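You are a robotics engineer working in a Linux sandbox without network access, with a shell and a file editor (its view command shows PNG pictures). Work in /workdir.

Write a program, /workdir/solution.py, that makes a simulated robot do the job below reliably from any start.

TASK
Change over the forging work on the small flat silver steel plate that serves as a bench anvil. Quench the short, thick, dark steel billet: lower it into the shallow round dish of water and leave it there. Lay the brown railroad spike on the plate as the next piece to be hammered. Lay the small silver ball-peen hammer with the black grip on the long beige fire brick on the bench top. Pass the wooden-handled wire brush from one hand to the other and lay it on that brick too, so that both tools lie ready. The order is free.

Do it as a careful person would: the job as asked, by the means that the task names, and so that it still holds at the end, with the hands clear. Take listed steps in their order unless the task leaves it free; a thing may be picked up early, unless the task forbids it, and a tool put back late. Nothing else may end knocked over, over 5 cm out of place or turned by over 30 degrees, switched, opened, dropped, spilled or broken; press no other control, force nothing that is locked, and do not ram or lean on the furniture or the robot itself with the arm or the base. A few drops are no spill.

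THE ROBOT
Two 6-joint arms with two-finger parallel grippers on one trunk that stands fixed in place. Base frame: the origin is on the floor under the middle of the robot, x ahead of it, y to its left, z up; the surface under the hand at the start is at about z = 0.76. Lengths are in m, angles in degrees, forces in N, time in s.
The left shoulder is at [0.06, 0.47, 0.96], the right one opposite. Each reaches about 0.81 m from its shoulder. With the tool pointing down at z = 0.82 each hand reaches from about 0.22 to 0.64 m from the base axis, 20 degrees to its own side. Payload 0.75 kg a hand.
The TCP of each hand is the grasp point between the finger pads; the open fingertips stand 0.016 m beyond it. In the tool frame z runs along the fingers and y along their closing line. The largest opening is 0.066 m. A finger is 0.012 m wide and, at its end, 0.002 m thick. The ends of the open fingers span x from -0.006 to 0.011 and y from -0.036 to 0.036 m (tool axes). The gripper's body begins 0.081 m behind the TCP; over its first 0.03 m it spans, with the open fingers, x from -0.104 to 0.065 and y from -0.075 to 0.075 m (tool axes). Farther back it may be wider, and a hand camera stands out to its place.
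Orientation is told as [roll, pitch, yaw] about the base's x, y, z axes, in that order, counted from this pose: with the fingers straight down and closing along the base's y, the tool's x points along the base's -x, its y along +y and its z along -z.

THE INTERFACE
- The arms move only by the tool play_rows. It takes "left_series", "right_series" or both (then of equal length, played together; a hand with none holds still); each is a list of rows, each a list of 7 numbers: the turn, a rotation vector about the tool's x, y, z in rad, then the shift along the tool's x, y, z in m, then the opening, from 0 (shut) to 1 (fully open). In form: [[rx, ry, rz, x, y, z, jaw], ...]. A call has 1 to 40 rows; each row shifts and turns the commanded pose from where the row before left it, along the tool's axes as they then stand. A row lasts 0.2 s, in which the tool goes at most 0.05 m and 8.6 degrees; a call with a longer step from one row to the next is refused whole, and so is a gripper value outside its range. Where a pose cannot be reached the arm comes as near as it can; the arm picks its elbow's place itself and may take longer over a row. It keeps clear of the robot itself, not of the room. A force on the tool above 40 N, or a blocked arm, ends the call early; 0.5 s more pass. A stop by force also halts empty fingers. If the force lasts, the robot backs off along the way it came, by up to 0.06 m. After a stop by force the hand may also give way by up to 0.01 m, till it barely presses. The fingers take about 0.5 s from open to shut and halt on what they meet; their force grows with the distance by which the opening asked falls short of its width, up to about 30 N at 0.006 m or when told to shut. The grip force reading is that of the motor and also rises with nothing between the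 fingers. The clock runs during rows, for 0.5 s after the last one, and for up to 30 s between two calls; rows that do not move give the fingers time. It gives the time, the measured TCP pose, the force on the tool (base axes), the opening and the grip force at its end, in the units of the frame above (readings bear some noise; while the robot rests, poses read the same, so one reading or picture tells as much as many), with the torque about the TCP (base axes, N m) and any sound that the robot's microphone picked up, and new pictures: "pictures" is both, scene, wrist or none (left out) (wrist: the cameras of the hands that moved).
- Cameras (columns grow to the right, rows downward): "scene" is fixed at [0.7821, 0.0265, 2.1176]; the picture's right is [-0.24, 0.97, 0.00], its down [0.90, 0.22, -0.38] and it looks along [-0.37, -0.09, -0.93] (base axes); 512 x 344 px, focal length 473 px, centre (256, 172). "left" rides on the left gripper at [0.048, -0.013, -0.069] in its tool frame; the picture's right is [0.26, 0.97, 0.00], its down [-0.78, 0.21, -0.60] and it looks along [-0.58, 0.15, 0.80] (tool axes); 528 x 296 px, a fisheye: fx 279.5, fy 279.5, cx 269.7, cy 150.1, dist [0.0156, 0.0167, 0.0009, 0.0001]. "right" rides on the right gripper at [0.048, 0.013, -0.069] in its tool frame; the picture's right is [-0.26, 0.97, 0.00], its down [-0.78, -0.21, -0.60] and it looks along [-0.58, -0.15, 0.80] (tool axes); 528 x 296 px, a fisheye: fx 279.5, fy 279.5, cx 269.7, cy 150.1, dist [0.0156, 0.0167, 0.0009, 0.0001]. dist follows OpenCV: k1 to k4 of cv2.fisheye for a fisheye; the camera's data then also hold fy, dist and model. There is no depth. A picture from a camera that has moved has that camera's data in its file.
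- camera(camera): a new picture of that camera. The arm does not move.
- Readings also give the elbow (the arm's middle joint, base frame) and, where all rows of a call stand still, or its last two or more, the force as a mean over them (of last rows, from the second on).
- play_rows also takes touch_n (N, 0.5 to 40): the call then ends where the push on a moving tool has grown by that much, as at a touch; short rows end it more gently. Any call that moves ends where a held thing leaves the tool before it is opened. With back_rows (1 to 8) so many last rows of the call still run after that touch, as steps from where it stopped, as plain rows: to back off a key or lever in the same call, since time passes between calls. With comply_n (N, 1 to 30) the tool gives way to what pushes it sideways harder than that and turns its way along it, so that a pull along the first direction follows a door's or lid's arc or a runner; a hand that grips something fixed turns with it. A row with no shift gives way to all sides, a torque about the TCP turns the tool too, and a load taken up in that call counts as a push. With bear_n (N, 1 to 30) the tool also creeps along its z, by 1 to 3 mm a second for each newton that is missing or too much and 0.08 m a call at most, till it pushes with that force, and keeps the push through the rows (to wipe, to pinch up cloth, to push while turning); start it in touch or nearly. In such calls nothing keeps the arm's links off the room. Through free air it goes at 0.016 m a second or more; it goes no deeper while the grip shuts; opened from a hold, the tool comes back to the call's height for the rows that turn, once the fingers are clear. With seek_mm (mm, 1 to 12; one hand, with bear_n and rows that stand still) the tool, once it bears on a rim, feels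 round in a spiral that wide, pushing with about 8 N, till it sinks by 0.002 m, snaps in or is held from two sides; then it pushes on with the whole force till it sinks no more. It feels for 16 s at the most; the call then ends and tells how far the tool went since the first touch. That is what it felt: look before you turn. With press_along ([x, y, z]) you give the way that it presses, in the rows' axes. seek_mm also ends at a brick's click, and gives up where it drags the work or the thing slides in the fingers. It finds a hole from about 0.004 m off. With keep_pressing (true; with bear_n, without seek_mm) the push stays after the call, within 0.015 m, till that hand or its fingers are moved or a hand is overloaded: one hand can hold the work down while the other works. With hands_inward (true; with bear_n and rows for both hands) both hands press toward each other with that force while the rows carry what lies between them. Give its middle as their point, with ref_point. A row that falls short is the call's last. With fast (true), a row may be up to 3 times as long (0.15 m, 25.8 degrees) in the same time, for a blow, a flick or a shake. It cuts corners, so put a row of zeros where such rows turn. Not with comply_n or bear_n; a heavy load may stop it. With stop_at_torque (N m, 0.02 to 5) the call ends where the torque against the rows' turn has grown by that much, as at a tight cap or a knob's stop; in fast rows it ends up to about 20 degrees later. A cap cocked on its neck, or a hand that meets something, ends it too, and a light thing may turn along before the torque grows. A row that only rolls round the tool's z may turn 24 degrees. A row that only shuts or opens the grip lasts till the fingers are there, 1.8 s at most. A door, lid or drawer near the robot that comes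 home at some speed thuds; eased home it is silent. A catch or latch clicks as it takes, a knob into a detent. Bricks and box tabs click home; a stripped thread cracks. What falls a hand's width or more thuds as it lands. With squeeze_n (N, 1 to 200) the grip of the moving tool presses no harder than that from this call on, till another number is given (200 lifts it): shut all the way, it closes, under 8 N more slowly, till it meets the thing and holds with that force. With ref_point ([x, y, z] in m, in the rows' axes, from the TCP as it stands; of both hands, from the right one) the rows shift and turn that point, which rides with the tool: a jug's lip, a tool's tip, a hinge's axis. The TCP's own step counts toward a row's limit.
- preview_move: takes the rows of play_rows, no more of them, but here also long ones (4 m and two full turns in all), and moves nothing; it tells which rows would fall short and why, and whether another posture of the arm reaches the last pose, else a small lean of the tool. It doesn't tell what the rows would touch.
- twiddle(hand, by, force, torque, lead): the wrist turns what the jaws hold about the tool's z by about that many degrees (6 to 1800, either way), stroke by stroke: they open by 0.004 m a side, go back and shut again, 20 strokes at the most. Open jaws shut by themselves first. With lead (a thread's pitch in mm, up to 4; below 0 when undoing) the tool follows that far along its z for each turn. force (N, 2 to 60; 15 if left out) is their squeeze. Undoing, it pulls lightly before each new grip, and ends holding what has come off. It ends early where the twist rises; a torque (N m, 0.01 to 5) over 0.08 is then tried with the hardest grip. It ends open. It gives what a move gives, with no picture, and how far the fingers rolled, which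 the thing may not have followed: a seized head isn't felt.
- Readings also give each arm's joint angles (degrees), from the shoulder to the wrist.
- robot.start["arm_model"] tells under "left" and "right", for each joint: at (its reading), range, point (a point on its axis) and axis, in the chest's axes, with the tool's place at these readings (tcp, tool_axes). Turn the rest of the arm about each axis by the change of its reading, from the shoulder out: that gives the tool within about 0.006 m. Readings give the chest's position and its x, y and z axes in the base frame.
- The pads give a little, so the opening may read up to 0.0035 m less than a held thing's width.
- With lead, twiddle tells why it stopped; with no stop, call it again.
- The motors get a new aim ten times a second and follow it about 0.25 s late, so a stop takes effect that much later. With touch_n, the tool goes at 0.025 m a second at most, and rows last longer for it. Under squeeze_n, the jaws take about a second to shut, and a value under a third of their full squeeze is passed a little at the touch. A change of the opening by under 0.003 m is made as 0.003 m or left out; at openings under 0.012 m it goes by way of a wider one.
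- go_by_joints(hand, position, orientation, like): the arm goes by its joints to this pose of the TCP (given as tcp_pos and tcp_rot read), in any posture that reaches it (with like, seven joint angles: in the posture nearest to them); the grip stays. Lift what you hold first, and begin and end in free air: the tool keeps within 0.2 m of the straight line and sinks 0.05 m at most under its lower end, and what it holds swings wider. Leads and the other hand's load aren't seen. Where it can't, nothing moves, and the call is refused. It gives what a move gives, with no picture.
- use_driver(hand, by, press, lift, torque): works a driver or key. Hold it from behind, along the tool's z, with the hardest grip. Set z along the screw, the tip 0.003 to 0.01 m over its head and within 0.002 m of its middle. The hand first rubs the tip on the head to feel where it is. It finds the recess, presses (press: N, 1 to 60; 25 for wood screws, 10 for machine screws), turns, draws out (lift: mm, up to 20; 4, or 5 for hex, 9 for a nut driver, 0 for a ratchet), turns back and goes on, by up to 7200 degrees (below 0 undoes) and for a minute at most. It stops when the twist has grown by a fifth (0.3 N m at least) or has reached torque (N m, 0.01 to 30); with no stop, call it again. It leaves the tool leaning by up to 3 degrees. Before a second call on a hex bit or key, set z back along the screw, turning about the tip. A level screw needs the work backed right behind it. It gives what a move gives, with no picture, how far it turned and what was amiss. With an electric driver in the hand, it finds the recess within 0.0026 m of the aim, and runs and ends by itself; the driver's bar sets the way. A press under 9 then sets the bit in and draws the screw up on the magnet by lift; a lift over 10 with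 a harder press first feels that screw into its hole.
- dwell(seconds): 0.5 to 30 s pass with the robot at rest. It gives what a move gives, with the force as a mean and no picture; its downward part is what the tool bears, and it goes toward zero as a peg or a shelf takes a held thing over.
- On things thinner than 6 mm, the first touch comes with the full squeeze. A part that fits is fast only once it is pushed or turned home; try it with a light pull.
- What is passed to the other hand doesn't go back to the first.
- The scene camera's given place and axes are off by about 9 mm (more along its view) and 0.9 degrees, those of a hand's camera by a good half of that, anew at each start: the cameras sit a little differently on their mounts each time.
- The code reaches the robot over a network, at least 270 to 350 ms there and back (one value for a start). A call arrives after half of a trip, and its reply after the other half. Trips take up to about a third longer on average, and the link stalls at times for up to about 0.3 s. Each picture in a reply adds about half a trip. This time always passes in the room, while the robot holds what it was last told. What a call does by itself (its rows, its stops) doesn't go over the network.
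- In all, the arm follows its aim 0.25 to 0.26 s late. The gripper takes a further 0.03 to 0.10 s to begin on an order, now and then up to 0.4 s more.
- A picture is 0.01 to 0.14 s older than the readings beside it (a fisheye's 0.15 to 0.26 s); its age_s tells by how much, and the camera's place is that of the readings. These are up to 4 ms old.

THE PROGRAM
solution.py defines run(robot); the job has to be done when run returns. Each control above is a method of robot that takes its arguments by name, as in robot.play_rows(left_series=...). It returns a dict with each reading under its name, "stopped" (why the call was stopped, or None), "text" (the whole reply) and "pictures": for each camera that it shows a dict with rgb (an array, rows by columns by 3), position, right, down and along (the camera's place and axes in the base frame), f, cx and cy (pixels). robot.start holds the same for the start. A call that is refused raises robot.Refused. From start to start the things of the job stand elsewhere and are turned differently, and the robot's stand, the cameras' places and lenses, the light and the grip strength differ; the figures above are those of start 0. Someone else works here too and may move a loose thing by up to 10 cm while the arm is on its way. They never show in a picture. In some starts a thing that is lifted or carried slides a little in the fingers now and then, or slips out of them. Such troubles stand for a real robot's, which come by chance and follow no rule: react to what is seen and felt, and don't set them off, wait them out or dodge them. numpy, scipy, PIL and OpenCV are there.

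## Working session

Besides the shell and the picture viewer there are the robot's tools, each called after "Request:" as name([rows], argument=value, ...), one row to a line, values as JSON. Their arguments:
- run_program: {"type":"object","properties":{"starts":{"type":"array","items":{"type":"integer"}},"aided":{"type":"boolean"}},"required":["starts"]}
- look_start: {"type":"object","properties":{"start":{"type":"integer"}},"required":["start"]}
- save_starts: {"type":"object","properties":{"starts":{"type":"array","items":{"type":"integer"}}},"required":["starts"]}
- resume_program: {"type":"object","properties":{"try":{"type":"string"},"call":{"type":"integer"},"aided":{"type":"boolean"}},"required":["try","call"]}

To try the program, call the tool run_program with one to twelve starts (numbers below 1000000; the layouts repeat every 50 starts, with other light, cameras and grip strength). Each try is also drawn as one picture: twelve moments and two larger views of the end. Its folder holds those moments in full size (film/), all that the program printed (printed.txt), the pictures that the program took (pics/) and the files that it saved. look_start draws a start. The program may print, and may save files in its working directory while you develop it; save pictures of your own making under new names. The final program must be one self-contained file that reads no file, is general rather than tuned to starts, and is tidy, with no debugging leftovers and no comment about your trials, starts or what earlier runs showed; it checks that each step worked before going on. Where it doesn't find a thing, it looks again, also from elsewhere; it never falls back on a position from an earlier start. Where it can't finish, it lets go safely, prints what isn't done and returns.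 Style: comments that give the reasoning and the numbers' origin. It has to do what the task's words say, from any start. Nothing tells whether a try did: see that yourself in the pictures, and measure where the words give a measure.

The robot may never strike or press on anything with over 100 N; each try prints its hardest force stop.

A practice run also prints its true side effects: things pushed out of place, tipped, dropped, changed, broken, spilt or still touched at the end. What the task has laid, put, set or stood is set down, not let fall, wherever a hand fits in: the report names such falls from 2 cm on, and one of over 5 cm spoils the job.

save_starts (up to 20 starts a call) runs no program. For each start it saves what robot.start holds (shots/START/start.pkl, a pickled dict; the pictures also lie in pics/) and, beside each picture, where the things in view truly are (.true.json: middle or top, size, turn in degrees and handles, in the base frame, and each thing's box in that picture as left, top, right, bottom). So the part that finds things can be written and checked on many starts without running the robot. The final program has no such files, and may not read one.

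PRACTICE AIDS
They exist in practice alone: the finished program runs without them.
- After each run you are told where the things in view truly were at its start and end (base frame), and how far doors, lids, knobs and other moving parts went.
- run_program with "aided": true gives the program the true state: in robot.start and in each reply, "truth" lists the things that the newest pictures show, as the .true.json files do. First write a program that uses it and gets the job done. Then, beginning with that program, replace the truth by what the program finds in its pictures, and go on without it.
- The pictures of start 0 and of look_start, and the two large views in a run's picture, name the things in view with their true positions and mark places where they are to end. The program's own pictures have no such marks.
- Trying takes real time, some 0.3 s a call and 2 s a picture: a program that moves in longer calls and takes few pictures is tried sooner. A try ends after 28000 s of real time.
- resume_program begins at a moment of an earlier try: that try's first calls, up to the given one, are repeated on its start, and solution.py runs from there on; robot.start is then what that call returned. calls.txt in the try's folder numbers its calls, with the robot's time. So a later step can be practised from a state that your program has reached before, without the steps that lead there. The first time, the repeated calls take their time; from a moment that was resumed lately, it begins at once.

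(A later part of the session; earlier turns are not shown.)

```bash
cd /workdir/dev; ls; wc -l parts/*; cat parts/p1_geometry.py parts/p2_shapes.py
```

```text
a.png
arm1.py
base0.py
build.py
common.py
dbg.py
e1.py
e2.py
e3.py
e4.py
ed.py
edit1.py
edit2.py
edit3.py
edit4.py
edit5.py
edit6.py
efit.py
errmodel.py
exp_rig.py
fing.py
fing2.py
fitbox.py
geo.py
kin.py
lib0.py
mkexp.py
mkset.py
old
ortho.py
parts
replay.py
s0.png
sheet.py
show.py
sol.py
t_a.py
t_clear.py
t_col.py
t_cue.py
t_cue2.py
t_cue3.py
t_cue4.py
t_dest.py
t_fric.py
t_kp.py
t_kp2.py
t_land.py
t_load.py
t_map.py
t_mem.py
t_moved.py
t_plan.py
t_plan2.py
t_sat.py
t_shape.py
t_slide.py
t_slip.py
t_stop.py
t_sweep.py
truth.py
  183 parts/p1_geometry.py
  128 parts/p2_shapes.py
  138 parts/p3_view.py
  251 parts/p4_align.py
  127 parts/p5_arm.py
  181 parts/p6_cell.py
  212 parts/p7_plan.py
  295 parts/p8_job.py
 1515 total
from collections import namedtuple
from contextlib import suppress
from copy import copy
from itertools import product

import cv2
import numpy as np
from scipy.spatial.transform import Rotation

HANDS = ("left", "right")
BENCH_Z = 0.76      # bench top, from the robot's description
FULL_OPEN = 0.066   # largest opening of the jaws
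MM, DEG = 1e-3, np.pi / 180
UP = np.array([0.0, 0.0, 1.0])


class Trouble(Exception):
    """A step didn't work; the job looks at the bench again and goes on from what it finds."""


# ------------------------------------------------------------------ geometry
#
# A pose is (x, y, z, yaw, pitch, roll) in m and rad. A thing's x axis runs from its tail to its
# head, and its origin lies on whatever it rests on. A hand's origin is its TCP, its z axis runs up
# the fingers and its x axis is the way its camera faces; pitch swings the fingers that way.

TOOL = np.array([-1, 1, -1])  # the robot's tool axes are a hand's axes with these signs


def turn(rotvec):
    return Rotation.from_rotvec(rotvec).as_matrix()


def turn_between(a, b):
    """Rotation vector, in base axes, that takes the axes a to the axes b."""
    return Rotation.from_matrix(b @ a.T).as_rotvec()


def wrap(angle, period=2 * np.pi):
    return (angle + period / 2) % period - period / 2


def axes_of(pose):
    return Rotation.from_euler("ZYX", pose[..., 3:] * [1, -1, 1]).as_matrix()


def pose_of(position, axes):
    return np.r_[position, Rotation.from_matrix(axes).as_euler("ZYX") * [1, -1, 1]]


def pose_at(x=0, y=0, z=0, yaw=0, pitch=0, roll=0):
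    return np.array([x, y, z, yaw, pitch, roll], float)


def to_base(pose, points):
    return points @ axes_of(pose).T + pose[:3]


def to_local(pose, points):
    return (points - pose[:3]) @ axes_of(pose)


def compose(pose, local):
    """The pose that is `local` as seen from `pose`."""
    return pose_of(to_base(pose, local[:3]), axes_of(pose) @ axes_of(local))


def relative(pose, other):
    """The pose `other` as seen from `pose`."""
    return pose_of(to_local(pose, other[:3]), axes_of(pose).T @ axes_of(other))


def read_pose(reply, hand):
    """TCP and tool axes as the robot reads them."""
    axes = Rotation.from_euler("xyz", reply[hand + "_tcp_rot"], degrees=True).as_matrix()
    return np.array(reply[hand + "_tcp_pos"]), axes * TOOL


class Chain:
    """Kinematics of one arm, from the model that the robot gives of itself."""

    def __init__(self, start, hand):
        model = start["arm_model"][hand]
        origin = np.array(start["chest position"])
        self.hand = hand
        self.joints = [i for i, (low, high) in enumerate(model["range"]) if high > low]
        self.home = np.radians(model["at"])[self.joints]
        self.low, self.high = np.radians(model["range"])[self.joints].T
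        self.points = np.array(model["point"])[self.joints] + origin
        self.axes = np.array(model["axis"])[self.joints]
        self.axes /= np.linalg.norm(self.axes, axis=1, keepdims=True)
        self.tcp = np.array(model["tcp"]) + origin
        self.tool = Rotation.from_matrix(np.array(model["tool_axes"]).T).as_matrix()
        self.shoulder, elbow, wrist = self.points[[1, 2, 4]]
        self.reach = np.linalg.norm(elbow - self.shoulder) + np.linalg.norm(wrist - elbow)
        self.hand_length = np.linalg.norm(self.tcp - wrist)

    def read(self, reply):
        return np.radians(reply[self.hand + "_joint angles"])[self.joints]

    def forward(self, q):
        """TCP, tool axes, and a point on and the direction of each joint's axis."""
        rot, shift, points, axes = np.eye(3), np.zeros(3), [], []
        for step, point, axis in zip(turn(self.axes * (q - self.home)[:, None]), self.points, self.axes):
            points.append(rot @ point + shift)
            axes.append(rot @ axis)
            shift = shift + rot @ (point - step @ point)
            rot = rot @ step
        return rot @ self.tcp + shift, rot @ self.tool, np.array(points), np.array(axes)

    def link_balls(self, q):
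        """The upper arm and the forearm as balls (x, y, z, radius)."""
        shoulder, elbow, wrist = self.forward(q)[2][[1, 2, 4]]
        points = np.vstack([np.linspace(shoulder, elbow, 10), np.linspace(elbow, wrist, 10)])
        return np.c_[points, np.full(len(points), 0.05)]

    def moment(self, q, load):
        """How hard the arm and a load (kg) weigh on the shoulder; the arm's own masses are estimates."""
        tcp, _, points, _ = self.forward(q)
        radii = np.linalg.norm((np.vstack([points[[2, 4]], tcp]) - self.shoulder)[:, :2], axis=1)
        return 9.81 * radii @ (0.93, 0.87, 0.4 + load)

    def bearing(self, point):
        """Direction of a point from the shoulder."""
        return np.arctan2(point[1] - self.shoulder[1], point[0] - self.shoulder[0])

    def inverse(self, tcp, tool):
        """Joint angles of the usual, elbow-up posture for a pose; None if there are none."""
        wrist = tcp - self.hand_length * tool[:, 2]
        if np.linalg.norm(wrist - self.shoulder) > self.reach:
            return None
        # Waist and wrist roll are turned to about the right place, Newton's method does the rest.
        q = self.home.copy()
        swing = wrap(self.bearing(wrist) - self.bearing(self.points[4]))
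        q[0] += swing * np.sign(self.axes[0, 2])
        q[5] += turn_between(turn(UP * swing) @ self.tool, tool)[2] * np.sign(self.axes[5, 2])
        for _ in range(20):
            at, axes, points, directions = self.forward(q)
            miss = np.r_[tcp - at, turn_between(axes, tool)]
            if np.linalg.norm(miss) < 1e-4:
                return wrap(q)
            slope = np.c_[np.cross(directions, at - points), directions].T
            step = np.linalg.lstsq(slope, miss, rcond=1e-3)[0]
            q = q + step * min(1, 0.5 / np.abs(step).max())
        return None

    def path(self, start, end, step):
        """Hand poses from start to end, about `step` apart.

        The wrist swings round the shoulder, so all of the way is within reach if both ends are,
        and the hand turns the way round that keeps its roll joint off the stops.
        """
        def polar(pose):
            wrist = to_base(pose, UP * self.hand_length)
            bearing = self.bearing(wrist)
            radius = np.linalg.norm((wrist - self.shoulder)[:2])
            return np.array([bearing, radius, wrist[2], wrap(pose[3] - bearing), *pose[4:]])

        a, b = polar(start), polar(end)
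        # A turn of 1 rad moves the far parts of the hand and its load by about 0.25 m.
        length = np.linalg.norm((b - a) * [max(a[1], b[1]), 1, 1, 0.25, 0.25, 0.25])
        poses = np.linspace(a, b, int(length / step) + 2)[1:]
        # Stop short of the stretched-out arm, where the joints would race.
        farthest = np.sqrt((0.975 * self.reach) ** 2 - (poses[:, 2] - self.shoulder[2]) ** 2)
        bearing, radius = poses[:, 0].copy(), np.minimum(poses[:, 1], farthest)
        poses[:, :2] = self.shoulder[:2] + radius[:, None] * np.c_[np.cos(bearing), np.sin(bearing)]
        poses[:, 3] += bearing
        poses[:, :3] -= self.hand_length * axes_of(poses)[:, :, 2]
        return poses


# The hand as balls (x, y, z, radius in mm; one side, the other is its mirror image). A finger's y
# counts from its pad. The body: hand camera, finger rail, the block opposite the camera, wrist.
FINGER_BALLS = np.array([(-8, 1, -13, 2), (2, 1, -13, 2), (-8, 4, 0, 5), (3, 4, 0, 5), (-11, 9, 15, 7),
                         (8, 9, 15, 7), (-18, 14, 35, 10), (18, 14, 35, 10), (0, 12, 55, 20)]) * MM
BODY_BALLS = np.array([(-54, 13, 78, 13), (0, 15, 85, 33), (0, 50, 85, 33), (90, 5, 113, 33), (50, 0, 120, 20),
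                       (0, 0, 140, 45), (0, 0, 190, 45)]) * MM


def hand_balls(pose, opening):
    half = np.vstack([FINGER_BALLS + [0, opening / 2, 0, 0], BODY_BALLS])
    balls = np.vstack([half, half * [1, -1, 1, 1]])
    return np.c_[to_base(pose, balls[:, :3]), balls[:, 3]]


# -------------------------------------------------------------------- things
#
# The things are the same from start to start; their outlines (mm) and colours were measured in
# close-ups. Colours are (lightness, red - blue, green - grey) in log units, relative to the bench.

LIGHT, WARM = 0, 1
WOOD, RUST, CLAY = (0.1, 0.23, 0.02), (-0.07, 0.26, -0.035), (0.27, 0.16, 0.03)
STEEL, DARK_STEEL, RUBBER = (0.1, -0.04, 0.01), (-0.14, -0.09, -0.02), (-0.33, 0, 0)
BRIGHT, ENAMEL = (0.28, -0.03, 0), (-0.22, -0.04, 0)

# An outline runs counter-clockwise round a level face. It is looked for in the picture's
# `channel`; `sign` is 1 where the face stands out from its surroundings in that channel, and 0
# where that depends on the background and on how the shadows fall.
Outline = namedtuple("Outline", "points normals colour channel sign")


def outline(corners, z, colour, channel, sign, closed=True):
    """Points every 4 mm along a polygon at the height z, with their outward normals."""
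    corners = np.array([(*corner, z) for corner in corners], float)
    points, normals = [], []
    for a, b in zip(corners, np.roll(corners, -1, axis=0) if closed else corners[1:]):
        length = np.linalg.norm(b - a)
        count = max(1, round(length / (4 if length > 40 else 2.5)))  # short edges fix the ends: more weight
        points += [a + (b - a) * (i + 0.5) / count for i in range(count)]
        normals += [np.cross(b - a, UP) / length] * count
    return Outline(np.array(points) * MM, np.array(normals), np.array(colour, np.float32), channel, sign)


def box(length, width):
    return [(-length / 2, -width / 2), (length / 2, -width / 2), (length / 2, width / 2), (-length / 2, width / 2)]


def circle(radius):
    return [(radius * np.cos(a), radius * np.sin(a)) for a in np.arange(72) * 5 * DEG]


def mirrored(corners):
    return [(x, -y) for x, y in corners[::-1]]


def both_sides(half):
    """A polygon that is symmetric about its long axis, from its left half listed head to tail."""
    return mirrored(half) + half


SPIKE = [(-80, 0), (-56, -8), (68.5, -8), (68.5, -11.5), (80.5, -9.5), (79.5, 24.5), (68.5, 25.5), (68.5, 8), (-56, 8)]
BRUSH = both_sides([(133, 4), (128, 12), (119, 15.5), (10, 15.5), (-17, 10.5), (-121, 12.5), (-131, 10.5), (-136, 4)])
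BRISTLES = [(4, 26), (5, 0), (125, 0), (126, 26)]
HAMMER_STEEL = [(-5, -7.5), (105, -8), (106, -16), (109, -20), (107, -27), (115, -33), (123, -27), (120, -19),
                (125, -11), (125, 10), (120, 27), (123, 32), (123, 59), (106, 59), (106, 32), (109, 27), (105, 10),
                (-5, 8.5)]
HAMMER_GRIP = [(-5, 13.5), (-120, 15.5), (-126, 11), (-126, -9), (-120, -13.5), (-5, -11.5)]


class Shape:
    """One way a thing can lie; lengths are given in mm.

    period: the turn after which it looks the same; top: its height; mass: in kg, from its size;
    balance: x of its centre of mass; width: across where it is gripped; tips: how high above its
    foot the fingertips belong; belly: (x, height) along its underside.
    """

    def __init__(self, outlines, period, top, mass=0, balance=0, width=0, tips=0, belly=((0, 0),)):
        self.outlines, self.period, self.mass, self.belly = outlines, period * DEG, mass, np.transpose(belly) * MM
        self.top, self.balance, self.width, self.tips = np.array([top, balance, width, tips]) * MM
        self.points = np.vstack([o.points for o in outlines])
        self.normals = np.vstack([o.normals for o in outlines])
        self.radius = np.linalg.norm(self.points[:, :2], axis=1).max()

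    def outside(self, pose, points):
        """How far points are, seen from above, outside the thing at a pose; negative inside."""
        local = to_local(pose, points)[:, :2]
        if not self.period:
            return np.linalg.norm(local, axis=1) - self.radius
        offsets = local[:, None] - self.points[:, :2]
        distances = np.linalg.norm(offsets, axis=-1)
        nearest, each = distances.argmin(1), np.arange(len(points))
        return distances[each, nearest] * np.sign((offsets[each, nearest] * self.normals[nearest, :2]).sum(1))

    def surface(self, pose, points):
        """Height of the thing over the bench at points seen from above; its outermost 2 mm don't count."""
        depth = -self.outside(pose, points)
        top = self.top if self.period else np.interp(depth, (5 * MM, 15 * MM), (self.top, FLOORS["dish"]))
        return np.where(depth > 2 * MM, pose[2] + top - BENCH_Z, 0)

    def centre(self, pose):
        """The point under the centre of mass."""
        return to_base(pose, np.array([self.balance, 0, 0]))

    def footprint(self, pose):
        """Points (as balls of no size) round the thing's underside."""
        points = to_base(pose, self.points[::3] * [1, 1, 0])
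        return np.c_[points, np.zeros(len(points))]

    def body(self, pose):
        """Balls that cover the thing with 4 mm to spare."""
        inside = (self.points - 7 * MM * self.normals) * [1, 1, 0]
        points = np.vstack([inside + UP * z for z in (7 * MM, self.top - 7 * MM)])
        return np.c_[to_base(pose, points), np.full(len(points), 11 * MM)]


def spike(corners):
    return Shape([outline(corners, 15, RUST, WARM, 1)], 360, 16, mass=0.31, balance=10, width=16, tips=1.5)


def hammer(steel, grip):
    outlines = [outline(steel, 14.5, STEEL, LIGHT, 0), outline(grip, 14, RUBBER, LIGHT, 0, closed=False)]
    return Shape(outlines, 360, 24, mass=0.35, balance=54, width=21, tips=1.5)


# For each thing its usual way of lying, then those in which it may land after a slip.
SHAPES = {
    "brick": [Shape([outline(box(228.5, 115), 63, CLAY, WARM, 1)], 180, 64)],
    # The dish alone is round and hollow; its outlines are the water's edge and the rim.
    "dish": [Shape([outline(circle(47.6), 11.5, BRIGHT, LIGHT, 1), outline(circle(67.7), 39, ENAMEL, LIGHT, 0)],
                   0, 41)],
    "plate": [Shape([outline(box(110, 70), 8, BRIGHT, LIGHT, 1)], 180, 8)],
    "hammer": [hammer(HAMMER_STEEL, HAMMER_GRIP), hammer(mirrored(HAMMER_STEEL), mirrored(HAMMER_GRIP))],
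    # The pads hold the brush best with their very ends on its wooden back, 26 to 40 mm up.
    "brush": [Shape([outline(BRUSH, 33, WOOD, WARM, 1)], 360, 40, mass=0.1, balance=37, width=30, tips=18,
                    belly=BRISTLES)],
    "spike": [spike(SPIKE), spike(mirrored(SPIKE))],
    "billet": [Shape([outline(box(90, 28), 22, DARK_STEEL, WARM, 0)], 180, 22, mass=0.435, width=28, tips=3)],
}
GOALS = {"hammer": "brick", "brush": "brick", "billet": "dish", "spike": "plate"}
FLOORS = {"bench": 0, "dish": 4 * MM, "plate": 8 * MM, "brick": 64 * MM}  # where a load comes to lie
```

```bash
cd /workdir/dev; cat parts/p5_arm.py parts/p6_cell.py
```

```text
# ---------------------------------------------------------------------- arms

# Step lengths per row of 0.2 s: an empty hand, a loaded one, and close to things.
BRISK, STEADY, GENTLE = 0.035, 0.022, 0.012
JAW_ROOM = 9 * MM  # between each open pad and the thing; the hand gets within 3 mm of its aim
# At 0.55 N per mm, a lead within these limits lets a blocked hand press with 25 N at most.
LEAD_LIMITS = (-0.03, -0.03, -0.018, -0.1, -0.1, -0.1), (0.03, 0.03, 0.06, 0.1, 0.1, 0.1)


class Arm:
    """One arm, told where to go in true poses.

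    The soft joints come to rest up to 10 mm short, and 25 mm more under the billet. So the command
    is kept ahead of the wanted reading by a `lead`, which `settle` learns from what is missing.
    """

    def __init__(self, cell, hand):
        self.cell, self.hand, self.chain = cell, hand, cell.map.chains[hand]
        self.command, self.lead = read_pose(cell.reply, hand), np.zeros(6)
        self.goal, self.opening = self.pose(), FULL_OPEN
        self.load = None
        self.engaged = False  # whether the fingers are down among the things
        # Behind the bench and turned inward, the hand leaves the scene camera a clear view.
        side = np.sign(self.chain.shoulder[1])
        self.rest_pose = pose_at(0.09, 0.22 * side, 1.02, -80 * DEG * side)

    def pose(self):
        return self.cell.map.hand_pose(self.cell.reply, self.hand)

    def width(self):
        return self.cell.reply[self.hand + "_grip_width"]

    def load_pose(self, pose=None):
        """Pose of the thing in the hand, with the hand where it is or at `pose`."""
        return compose(self.pose() if pose is None else pose, relative(self.load.grip, pose_at()))

    def solve(self, pose):
        return self.chain.inverse(pose[:3] - self.cell.map[self.hand, "shift"], axes_of(pose) * TOOL)

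    def rows_along(self, poses, step):
        """Rows through the poses, within the limits of 0.05 m and 8.6 degrees, and the last command.

        A change of the lead is spread over rows too: as a jump it would read as a force.
        """
        rows, (tcp, tool) = [], self.command
        for pose in poses:
            q = self.solve(pose)
            if q is None:
                raise Trouble(f"the {self.hand} hand's way is out of reach")
            aim, axes = self.chain.forward(q - self.cell.map[self.hand, "joints"])[:2]
            shift = aim + self.lead[:3] - tcp
            spin = tool.T @ turn_between(tool, turn(self.lead[3:]) @ axes)
            count = int(max(np.linalg.norm(shift) / (1.4 * step), np.linalg.norm(spin) / (8.5 * DEG))) + 1
            for _ in range(count):
                rows.append([*(spin / count).tolist(), *(shift @ tool / count).tolist(), self.opening / FULL_OPEN])
                tool = tool @ turn(spin / count)
            tcp = tcp + shift
        return rows, (tcp, tool)

    def play(self, rows):
        """Play rows; gives why they were stopped, or None. Notices a load that has left the hand."""
        self.cell.reply = self.cell.robot.play_rows(**{self.hand + "_series": rows})
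        stopped = self.cell.reply["stopped"]
        if stopped:
            self.command, self.goal = read_pose(self.cell.reply, self.hand), self.pose()
        if self.load and self.width() < 0.5 * self.load.shape.width:
            name, self.load, self.lead = self.load.name, None, np.zeros(6)
            raise Trouble(f"the {name} has slipped out of the {self.hand} hand")
        return stopped

    def wait_rows(self, count):
        return [[0.0] * 6 + [self.opening / FULL_OPEN]] * count

    def move(self, target, step=BRISK):
        """Go to a pose. Far out, friction can read as 40 N and stop the arm; it then goes on from there."""
        for _ in range(4):
            rows, self.command = self.rows_along(self.chain.path(self.goal, target, step), step)
            self.goal, rows = target.copy(), rows + self.wait_rows(2)
            if not any(self.play(rows[i:i + 40]) for i in range(0, len(rows), 40)):
                return
        raise Trouble(f"the {self.hand} hand is held up")

    def settle(self, tolerance):
        """Correct the lead till the hand is within the tolerance of its goal; gives what is left."""
        for tries_left in (3, 2, 1, 0):
            pose = self.pose()
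            miss = np.r_[(self.goal - pose)[:3], turn_between(axes_of(pose), axes_of(self.goal))]
            distance = np.linalg.norm(miss * [1, 1, 1, 0.1, 0.1, 0.1])
            if distance < tolerance or not tries_left:
                return distance
            self.lead = np.clip(self.lead + miss, *LEAD_LIMITS)
            self.move(self.goal, GENTLE)

    def land(self, height):
        """Lower the load till it rests, which should be at this TCP height; gives how much higher it was.

        A change in the joints' friction reads like a touch, so the force is no guide. The load rests
        when the hand stops following: the soft arm then presses with 4 N more for each step of 8 mm.
        """
        self.move(self.goal - pose_at(z=28 * MM), GENTLE / 2)  # takes up the friction's 20 mm of slack
        stalls = 0
        while self.goal[2] > height - 48 * MM and self.pose()[2] > height - 12 * MM:
            before = self.pose()[2]
            self.move(self.goal - pose_at(z=8 * MM), GENTLE / 2)
            stalls = stalls + 1 if before - self.pose()[2] < 3 * MM else 0
            if stalls > (self.pose()[2] > height + 5 * MM):  # an early stall has to hold twice
                break
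        self.lead = np.zeros(6)
        self.move(self.pose(), GENTLE)  # stop pressing, or the fingers would sink as they open
        return self.pose()[2] - height

    def set_jaws(self, opening):
        self.opening = float(min(opening, FULL_OPEN))
        self.play(self.wait_rows(3))

    def withdraw(self):
        """Open just enough, and draw the fingers straight up."""
        self.load = None
        self.set_jaws(max(self.opening, self.width() + 2 * JAW_ROOM))
        self.move(self.goal + pose_at(z=0.06), GENTLE)
        self.engaged = False


# What a hand holds; `grip` is the hand's pose as seen from the thing.
Load = namedtuple("Load", "name shape grip")


# ------------------------------------------------------------------- looking

WORK_AREA = np.array([(0.2, -0.56), (0.74, 0.52)])  # the part of the bench that the arms reach
SHIFT = 0.12                                        # someone may move a thing by 0.1 m
# Doubt about a thing just found, lying level or leaning on another; and about the grip on a load.
LEVEL = np.diag([3 * MM, 3 * MM, 0.3 * MM, 2 * DEG, 0.1 * DEG, 0.1 * DEG])
LEANING = np.diag([5 * MM, 5 * MM, 4 * MM, 2 * DEG, 3 * DEG, 3 * DEG])
HELD = np.diag([3 * MM, 3 * MM, 3 * MM, 1.5 * DEG, 7 * DEG, DEG])
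# Share of the visible outline that has to be found: midway between what each thing gets in clear
# view (0.4 to 0.85) and what its likeliest double gets (0.1 to 0.3).
CONVINCING = {"brick": 0.36, "dish": 0.36, "plate": 0.42, "billet": 0.36, "spike": 0.27, "hammer": 0.28, "brush": 0.35}


def is_level(pose):
    """Whether a thing lies flat on the bench or on one of the holders."""
    return abs(pose[4]) < 1.5 * DEG and min(abs(pose[2] - BENCH_Z - floor) for floor in FLOORS.values()) < 3 * MM


def square(reach):
    return np.array([(-reach, -reach), (reach, reach)])


class Cell:
    """The robot's latest reply, its arms, and what its cameras tell about the things."""

    def __init__(self, robot):
        self.robot, self.reply, self.map = robot, robot.start, Map(robot.start)
        self.arms = [Arm(self, hand) for hand in HANDS]
        self.expected = set()  # things that should lie where the map last had them
        self.unused_cameras = set(HANDS)
        for hand in HANDS:
            self.map.fit_mount(self.reply, hand)

    def other(self, arm):
        return self.arms[arm is self.arms[0]]

    def picture(self, camera):
        self.reply = {**self.reply, **self.robot.camera(camera=camera)}
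        # At the start the dark fingers may have been seen against the robot's dark stand.
        if camera in self.unused_cameras:
            self.unused_cameras.remove(camera)
            self.map.fit_mount(self.reply, camera)
        return self.map.view(self.reply, camera)

    def views(self, *cameras, show_load=False):
        """New pictures, with the robot and what it holds masked out."""
        views = [self.picture(camera) for camera in cameras]
        for view in views:
            for arm in self.arms:
                if arm.load and not show_load:
                    view.hide_balls(arm.load.shape.body(arm.load_pose()))
            view.balance_colours()
        return views

    def things(self):
        """Shape and pose of each thing that is known, on the bench or in a hand."""
        held = {arm.load.name: (arm.load.shape, arm.load_pose()) for arm in self.arms if arm.load}
        return {**held, **{name: (shape, self.map[name]) for name, shape in self.map.shapes.items()}}

    def note(self, name, shape, pose, view=None):
        self.map.put(name, shape, pose, LEVEL if is_level(pose) else LEANING, view)
        self.expected.add(name)

    def forget(self, name):
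        self.map.shapes.pop(name, None)

    def has_stayed(self, name, pose):
        return np.linalg.norm((self.map[name] - pose)[:2]) < 10 * MM

    def depth_in(self, holder, points):
        """How far the outermost of the points is inside the holder's outline."""
        if holder not in self.map.shapes:
            return -np.inf
        return -self.map.shapes[holder].outside(self.map[holder], np.atleast_2d(points)).max()

    def beneath(self, shape, pose):
        """What a thing at this pose would be resting on."""
        return next((holder for holder in FLOORS if self.depth_in(holder, shape.centre(pose)) > 0), "bench")

    def resting(self, name, shape, pose):
        """A thing's pose once it has sunk onto what is under it.

        It balances on the two supports, one on each side of its centre of mass, that hold that centre highest.
        """
        along = np.arange(shape.points[:, 0].min(), shape.points[:, 0].max(), 3 * MM)
        axis = to_base(pose, np.outer(along, (1, 0, 0)))
        under = [below.surface(self.map[other], axis) for other, below in self.map.shapes.items() if other != name]
        heights = np.max([0 * along, *under], axis=0) - np.interp(along, *shape.belly)
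        tail, head = along < shape.balance, along > shape.balance
        rises = (heights[head] - heights[tail, None]) / (along[head] - along[tail, None])
        middles = heights[tail, None] + rises * (shape.balance - along[tail, None])
        rise = np.clip(rises.flat[middles.argmax()], -0.7, 0.7)
        return pose_at(*pose[:2], BENCH_Z + middles.max() - rise * shape.balance, pose[3], np.arcsin(rise))

    def share_shown(self, views, shape, pose):
        points = to_base(pose, shape.points)
        return np.any([view.shows(points) for view in views], axis=0).mean()

    def convincing(self, name, views, found, shape, pose):
        """A mistake hardly falls just where the thing is expected, so there a thing in shadow passes too."""
        expected = name in self.expected and np.linalg.norm((pose - self.map[name])[:2]) < 15 * MM
        return found > CONVINCING[name] * (0.55 if expected else 1) * max(self.share_shown(views, shape, pose), 0.35)

    def only(self, name, views):
        """The views without the other things' edges, since an edge belongs to one thing only."""
        for other, shape in self.map.shapes.items():
            if other != name:
                views = [view.without(to_base(self.map[other], shape.points)) for view in views]
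        return views

    def match(self, name, views, shape, floor, area):
        """Sweep an area at one height; a match that wouldn't rest there is sought again as it would lie."""
        found, pose = sweep(views, shape, pose_at(z=BENCH_Z + floor), *area)
        for _ in range(4):
            rest = self.resting(name, shape, pose) if name in GOALS else pose
            if abs(rest[2] - pose[2]) < 3 * MM and abs(rest[4] - pose[4]) < 2 * DEG:
                return found, rest
            found, pose = sweep(views, shape, rest, *square(0.04))
        return 0, pose

    def search(self, name, views, area):
        """Look for a thing in an area, in all the ways that it may lie, on the bench or on another thing."""
        views, options = self.only(name, views), []
        for holder, shape in product(FLOORS if name in GOALS else ["bench"], SHAPES[name]):
            low, high = area
            if holder != "bench":
                if holder not in self.map.shapes:
                    continue
                near = self.map[holder][:2] + square(self.map.shapes[holder].radius + shape.balance)
                low, high = np.maximum(low, near[0]), np.minimum(high, near[1])
            if (high > low).all():
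                found, pose = self.match(name, views, shape, FLOORS[holder], (low, high))
                if self.convincing(name, views, found, shape, pose):
                    options.append((found * (1 if shape is SHAPES[name][0] else 0.95), shape, pose))
        if options:
            self.note(name, *max(options, key=lambda option: option[0])[1:], views[0])
        return bool(options)

    def still_there(self, name, views):
        """Whether a thing shows at its known place, and nowhere round it clearly better."""
        shape, known, views = self.map.shapes[name], self.map[name], self.only(name, views)
        found, pose = sweep(views, shape, known, *square(10 * MM), 5 * DEG)
        self.map.loosen(name, np.diag(0.7 * wrap(pose - known)))
        rival = sweep(views, shape, known, *square(SHIFT), 20 * DEG)[0]
        return found > 0.88 * rival and self.convincing(name, views, found, shape, pose)

    def refine(self, views):
        """Sharpen the map and the calibration with all the known things that the pictures show."""
        sharpened = set()
        for view in views:
            names = [name for name, shape in self.map.shapes.items()
                     if self.share_shown([view], shape, self.map[name]) > 0.2]
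            if names:
                fit = self.map.fit(view, names)
                names = [name for name in names if fit.support[name] > 0.33]
                self.map.keep(fit, names)
                sharpened.update(names)
        return sharpened

    def take_stock(self, views):
        """Check the places of all things that the pictures show, and look for those that are missing."""
        for name, shape in list(self.map.shapes.items()):
            if self.share_shown(views, shape, self.map[name]) > 0.4:
                if not is_level(self.map[name]) or not self.still_there(name, views):
                    self.forget(name)
        # A thing that has fallen comes last, as it lies on top of the others.
        for name in sorted(SHAPES, key=lambda name: name not in self.expected):
            if name not in self.things():
                self.search(name, views, WORK_AREA)
        self.refine(views)

    def check_load(self, arm, views):
        """See how a load sits in the hand: between the pads it may have slid or pivoted."""
        load, pose = arm.load, arm.load_pose()
        slid = [compose(arm.pose(), relative(load.grip + slide, pose_at())) for slide in HELD]
        self.map.put(load.name, load.shape, pose, wrap(slid - pose))
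        if load.name in self.refine(views):
            arm.load = load._replace(grip=relative(self.map[load.name], arm.pose()))
        self.forget(load.name)
```

```bash
cd /workdir/dev; cat parts/p7_plan.py
```

```text
# ------------------------------------------------------------------ planning
#
# Each choice (grip, place, viewpoint) is the cheapest of a list. A cost of 1 is about one mild drawback.

CARRY_ROOM = 22 * MM  # under whatever moves over the bench; a moving arm strays by 10 mm
PASS_LEAN = 35 * DEG  # facing each other at this lean, two hands fit on the brush's head with 25 mm between
PASS_GRIPS = ((5 * MM, 0), (100 * MM, np.pi))  # x and facing: either end of the head's flat sides


def over(value, limit, unit):
    return (max(value - limit, 0) / unit) ** 2


def grip_pose(shape, x, facing, lean):
    """The hand's pose as seen from a thing. The fingertips' corners are 16 mm past the TCP, 11 mm beside it."""
    return pose_at(x, 0, shape.tips + 16 * MM * np.cos(lean) + 11 * MM * abs(np.sin(lean)), facing, lean)


class Planner:
    def __init__(self, cell):
        self.cell, self.map = cell, cell.map

    def obstacles(self, balls, skip=()):
        """For each known thing: how far the balls' centres are beside it and above it."""
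        for name, (shape, pose) in self.cell.things().items():
            if name not in skip and np.linalg.norm(balls[:, :2] - pose[:2], axis=1).min() < shape.radius + 0.07:
                yield name, shape.outside(pose, balls[:, :3]), to_local(pose, balls[:, :3])[:, 2] - shape.top

    def gap(self, balls, skip):
        """Least distance from the balls to the things, and to the robot's stand behind the bench."""
        gaps = [np.hypot(np.maximum(balls[:, 0] - 0.15, 0), np.maximum(balls[:, 2] - 0.84, 0)),
                np.where(balls[:, 3] > 12 * MM, balls[:, 2] - BENCH_Z, np.inf)]  # only fingers belong near the bench
        for name, beside, above in self.obstacles(balls, skip):
            if name == "dish":  # hollow: its wall slopes in by 15 mm on the way down
                beside = np.maximum(beside, -beside - 5 * MM + 0.4 * np.minimum(above, 0))
            within = np.minimum(np.maximum(beside, above), 0)
            gaps.append(np.hypot(np.maximum(beside, 0), np.maximum(above, 0)) + within)
        return (np.array(gaps) - balls[:, 3]).min()

    def crowding(self, balls, skip):
        gap = self.gap(balls, skip)
        return np.inf if gap < -2 * MM else over(-gap, -10 * MM, 5 * MM)

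    def strain(self, arm, pose, load=0):
        """Cost of the arm's posture with a load in kg.

        With the elbow bent under 55 degrees, friction can read as 40 N; and from a moment of 12 N m on,
        the shoulder's motor no longer lifts the arm.
        """
        q = arm.solve(pose)
        if q is None or min(*(q - arm.chain.low), *(arm.chain.high - q)) < 10 * DEG or q[2] < 33 * DEG:
            return np.inf
        elbow, roll, moment = q[2] / DEG, abs(q[5]) / DEG, arm.chain.moment(q, load)
        return over(-elbow, -64, 11) + over(elbow, 145, 12) + over(roll, 110, 35) + over(moment, 10.9, 0.2)

    def hand_cost(self, arm, pose, opening, skip=()):
        cost = self.strain(arm, pose)
        if cost < np.inf:
            balls, others = hand_balls(pose, opening), self.map.arm_balls(self.cell.reply, self.cell.other(arm).hand)
            apart = np.linalg.norm(balls[:, None, :3] - others[:, :3], axis=-1) - balls[:, 3:] - others[:, 3]
            # Tall cans stand on the bench beyond the left shoulder.
            sideways = np.where(balls[:, 0] > 0.2, balls[:, 1] + balls[:, 3], 0).max()
            cost += self.crowding(balls, skip) + over(-apart.min(), -15 * MM, 8 * MM) + over(sideways, 0.49, 0.04)
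        return cost

    def work_cost(self, arm, load, pose, effort, room=JAW_ROOM):
        """Cost of holding a load at a pose, and of the way above it; `effort` is the share of its weight that counts."""
        hand, holder = compose(pose, load.grip), self.cell.beneath(load.shape, pose)
        cost = self.strain(arm, hand + pose_at(z=0.06), effort * load.shape.mass)
        skip = [load.name] if holder == "dish" else [load.name, holder]
        return cost if cost == np.inf else cost + self.hand_cost(arm, hand, load.shape.width + 2 * room, skip)

    def safe_height(self, arm, target):
        """TCP height at which the hand and its load clear everything on their way to a pose."""
        height, skip = 0, [arm.load.name] if arm.load else []
        for pose in [arm.goal, *arm.chain.path(arm.goal, target, 0.02)]:
            balls = hand_balls(pose, arm.width())
            if arm.load:
                balls = np.vstack([balls, arm.load.shape.footprint(arm.load_pose(pose))])
            lowest = (balls[:, 2] - balls[:, 3]).min() - BENCH_Z
            for _, beside, above in self.obstacles(balls, skip):
                lowest = np.min(above - balls[:, 3], where=beside - balls[:, 3] < 20 * MM, initial=lowest)
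            height = max(height, pose[2] - lowest + CARRY_ROOM)
        return height

    def viewpoint(self, arm, point, yaw, distance):
        """A hand pose, facing about `yaw`, whose camera sees a point through the gap between the fingers."""
        sight = self.map.mounts[arm.hand][0] * TOOL + distance * np.array([np.sin(28 * DEG), 0, -np.cos(28 * DEG)])
        options = []
        for swing, lean in product((0, 20, -20, 45, -45, 80, -80), (0, -12, 12, 24, 36)):
            pose = pose_at(yaw=yaw + swing * DEG, pitch=lean * DEG)
            pose[:3] = point - to_base(pose, sight)
            options.append((self.hand_cost(arm, pose, FULL_OPEN) + (swing / 25) ** 2 + (lean / 25) ** 2, pose))
        cost, pose = min(options, key=lambda option: option[0])
        return pose if cost < 15 else None

    def stand_off(self, arm, point):
        """A pose over the bench at which the arm leaves the scene camera a view round a point."""
        camera, options = np.array(self.cell.robot.start["pictures"]["scene"]["position"]), []
        for x, y in product(np.arange(0.32, 0.55, 0.055), np.arange(-0.4, 0.41, 0.08)):
            pose = np.r_[x, y, arm.goal[2:]]
            pose[3] += arm.chain.bearing(pose) - arm.chain.bearing(arm.goal)
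            cost = self.strain(arm, pose, arm.load.shape.mass) + np.linalg.norm((pose - arm.goal)[:2]) / 0.1
            if cost < np.inf:
                balls = np.vstack([hand_balls(pose, arm.width()), arm.chain.link_balls(arm.solve(pose))])
                rays = balls[:, :3] - camera
                hidden = camera + rays * (point[2] - camera[2]) / rays[:, 2:]
                clear = (np.linalg.norm(hidden - point, axis=1) - balls[:, 3]).min()
                options.append((cost + over(-clear, -0.18, 0.03), pose))
        return min(options, key=lambda option: option[0], default=(0, arm.goal))[1]

    @staticmethod
    def grips(shape):
        """(cost, grip) across a thing at its centre of mass, since the pads hold only about 0.13 N m of twist."""
        return [((shift / 6) ** 2 + ((lean - 8) / 30) ** 2, grip_pose(shape, shape.balance + shift * MM, facing, lean * DEG))
                for shift, facing, lean in product((0, -7, 7), (0, np.pi), (-10, 0, 10, 20, 28, 35))]

    def goal_places(self, name, shape):
        """(cost, pose) for a thing on its goal. A slight tilt brings a far place within reach."""
        holder = GOALS[name]
        if holder == "dish":
            local = [((pitch / 8) ** 2, pose_at(yaw=yaw * DEG, pitch=pitch * DEG))
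                     for yaw, pitch in product(range(0, 360, 15), (0, -10, 10))]
        else:
            # Lengthwise, with the middle between the thing's centre and its centre of mass over the
            # holder's. The hammer keeps to one side with its face outward, which leaves the brush a lane.
            lanes = {"spike": [(0, 0), (3, 10), (3, -10)],
                     "hammer": [(0, 23 * np.sign(shape.points[:, 1].mean())), (9, 0)],
                     "brush": [(0.5, 31), (0.5, -31), (0, 22), (0, -22), (0, 0), (3, 37), (3, -37)]}[name]
            local = []
            for (cost, lane), ends, skew, roll in product(lanes, (0, 180), (0, -7, 7, -14, 14), (0, -6, 6, -12, 12)):
                pose = compose(pose_at(yaw=ends * DEG, y=lane * MM * np.cos(ends * DEG)), pose_at(yaw=skew * DEG, roll=roll * DEG))
                pose = compose(pose, pose_at(x=-0.55 * shape.balance))
                local.append((cost + (skew / 7) ** 2 + (roll / 6) ** 2, pose))
        places = []
        for cost, pose in local:
            pose = compose(self.map[holder] * [1, 1, 0, 1, 0, 0], pose)
            pose[2] += BENCH_Z + FLOORS[holder] - shape.footprint(pose)[:, 2].min()
            places.append((cost + self.crowding(shape.footprint(pose), (name, holder)), pose))
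        return places

    def free_places(self, name, shape, near, arm):
        """(cost, pose) on the bare bench in front of the tools at its back: near a point, in an arm's easy reach."""
        places = []
        for x, y, yaw in product(np.arange(0.28, 0.58, 0.04), np.arange(-0.4, 0.41, 0.04), range(0, 360, 30)):
            pose = pose_at(x, y, BENCH_Z, yaw * DEG)
            feet = shape.footprint(pose)
            inside = (np.abs(feet[:, :2] - (0.44, 0)) < (0.2, 0.44)).all()
            if inside and self.cell.beneath(shape, pose) == "bench" and self.gap(feet, [name]) > 25 * MM:
                distance, reach = np.linalg.norm(pose[:2] - [near[:2], arm.chain.shoulder[:2]], axis=1)
                places.append((distance / 0.1 + over(reach, 0.5, 0.04), pose))
        return places

    def best_place(self, arm, load, start, places, bound=np.inf):
        """(cost, pose) of the best of the places for a load that is now at `start`; long turns cost."""
        best = (bound, None)
        first = compose(start, load.grip)
        for cost, pose in sorted(places, key=lambda place: place[0]):
            if cost >= best[0]:
                break
            hand = compose(pose, load.grip)
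            swing = wrap(hand[3] - arm.chain.bearing(hand)) - wrap(first[3] - arm.chain.bearing(first))
            cost += (swing / (130 * DEG)) ** 2
            if cost < best[0]:
                cost += self.work_cost(arm, load, pose, 0.7)  # on the way down, friction helps to bear it
            if cost < best[0]:
                best = (cost, pose)
        return best

    def pick_cost(self, arm, load):
        """Cost of taking a thing where it lies, and the room to leave beside it."""
        return min((self.work_cost(arm, load, self.map[load.name], 1, room) + extra, room)
                   for room, extra in ((JAW_ROOM, 0), (5 * MM, 1.5)))

    def best_pick(self, name, arms, places):
        """(cost, arm, grip, room) for taking a thing to one of the places with one hand."""
        shape, picks, best = self.map.shapes[name], [], (np.inf, None, None, None)
        for arm, (cost, grip) in product(arms, self.grips(shape)):
            load = Load(name, shape, grip)
            extra, room = self.pick_cost(arm, load)
            picks.append((cost + extra, arm, load, room))
        for cost, arm, load, room in sorted(picks, key=lambda pick: pick[0]):
            extra, place = self.best_place(arm, load, self.map[name], places, min(best[0], 60) - cost)
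            if place is not None:
                best = (cost + extra, arm, load.grip, room)
        return best

    def passing_places(self, shape, grip):
        """(cost, pose) of the brush between the arms, the giver facing right, low over the bare bench."""
        places = []
        for x, y, skew in product((0.3, 0.33, 0.36, 0.39), (-0.09, -0.03, 0.03), (0, -15, 15)):
            pose = compose(pose_at(x, y, BENCH_Z, (skew - 90) * DEG - grip[3]), pose_at(x=-0.05))
            lift = max([0] + [-np.min(above, where=beside < 20 * MM, initial=0)
                              for _, beside, above in self.obstacles(shape.footprint(pose), ["brush"])])
            pose[2] += lift + 30 * MM
            places.append((lift / 0.02 + (skew / 15) ** 2 + over(-x, -0.36, 0.04) + ((y + 0.03) / 0.08) ** 2, pose))
        return places

    def best_pass(self, giver, taker):
        """(cost, arm, grip, room) for taking the brush so that the other hand can take it on to the brick."""
        shape, options = self.map.shapes["brush"], []
        places = self.goal_places("brush", shape)
        loads = [Load("brush", shape, grip_pose(shape, x, facing, PASS_LEAN)) for x, facing in PASS_GRIPS]
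        for load, onward in (loads, loads[::-1]):
            cost, room = self.pick_cost(giver, load)
            there, place = self.best_place(giver, load, self.map["brush"], self.passing_places(shape, load.grip))
            if place is not None:
                cost += self.best_place(taker, onward, place, places)[0]
            options.append((cost + there, giver, load.grip, room))
        return min(options, key=lambda option: option[0])
```

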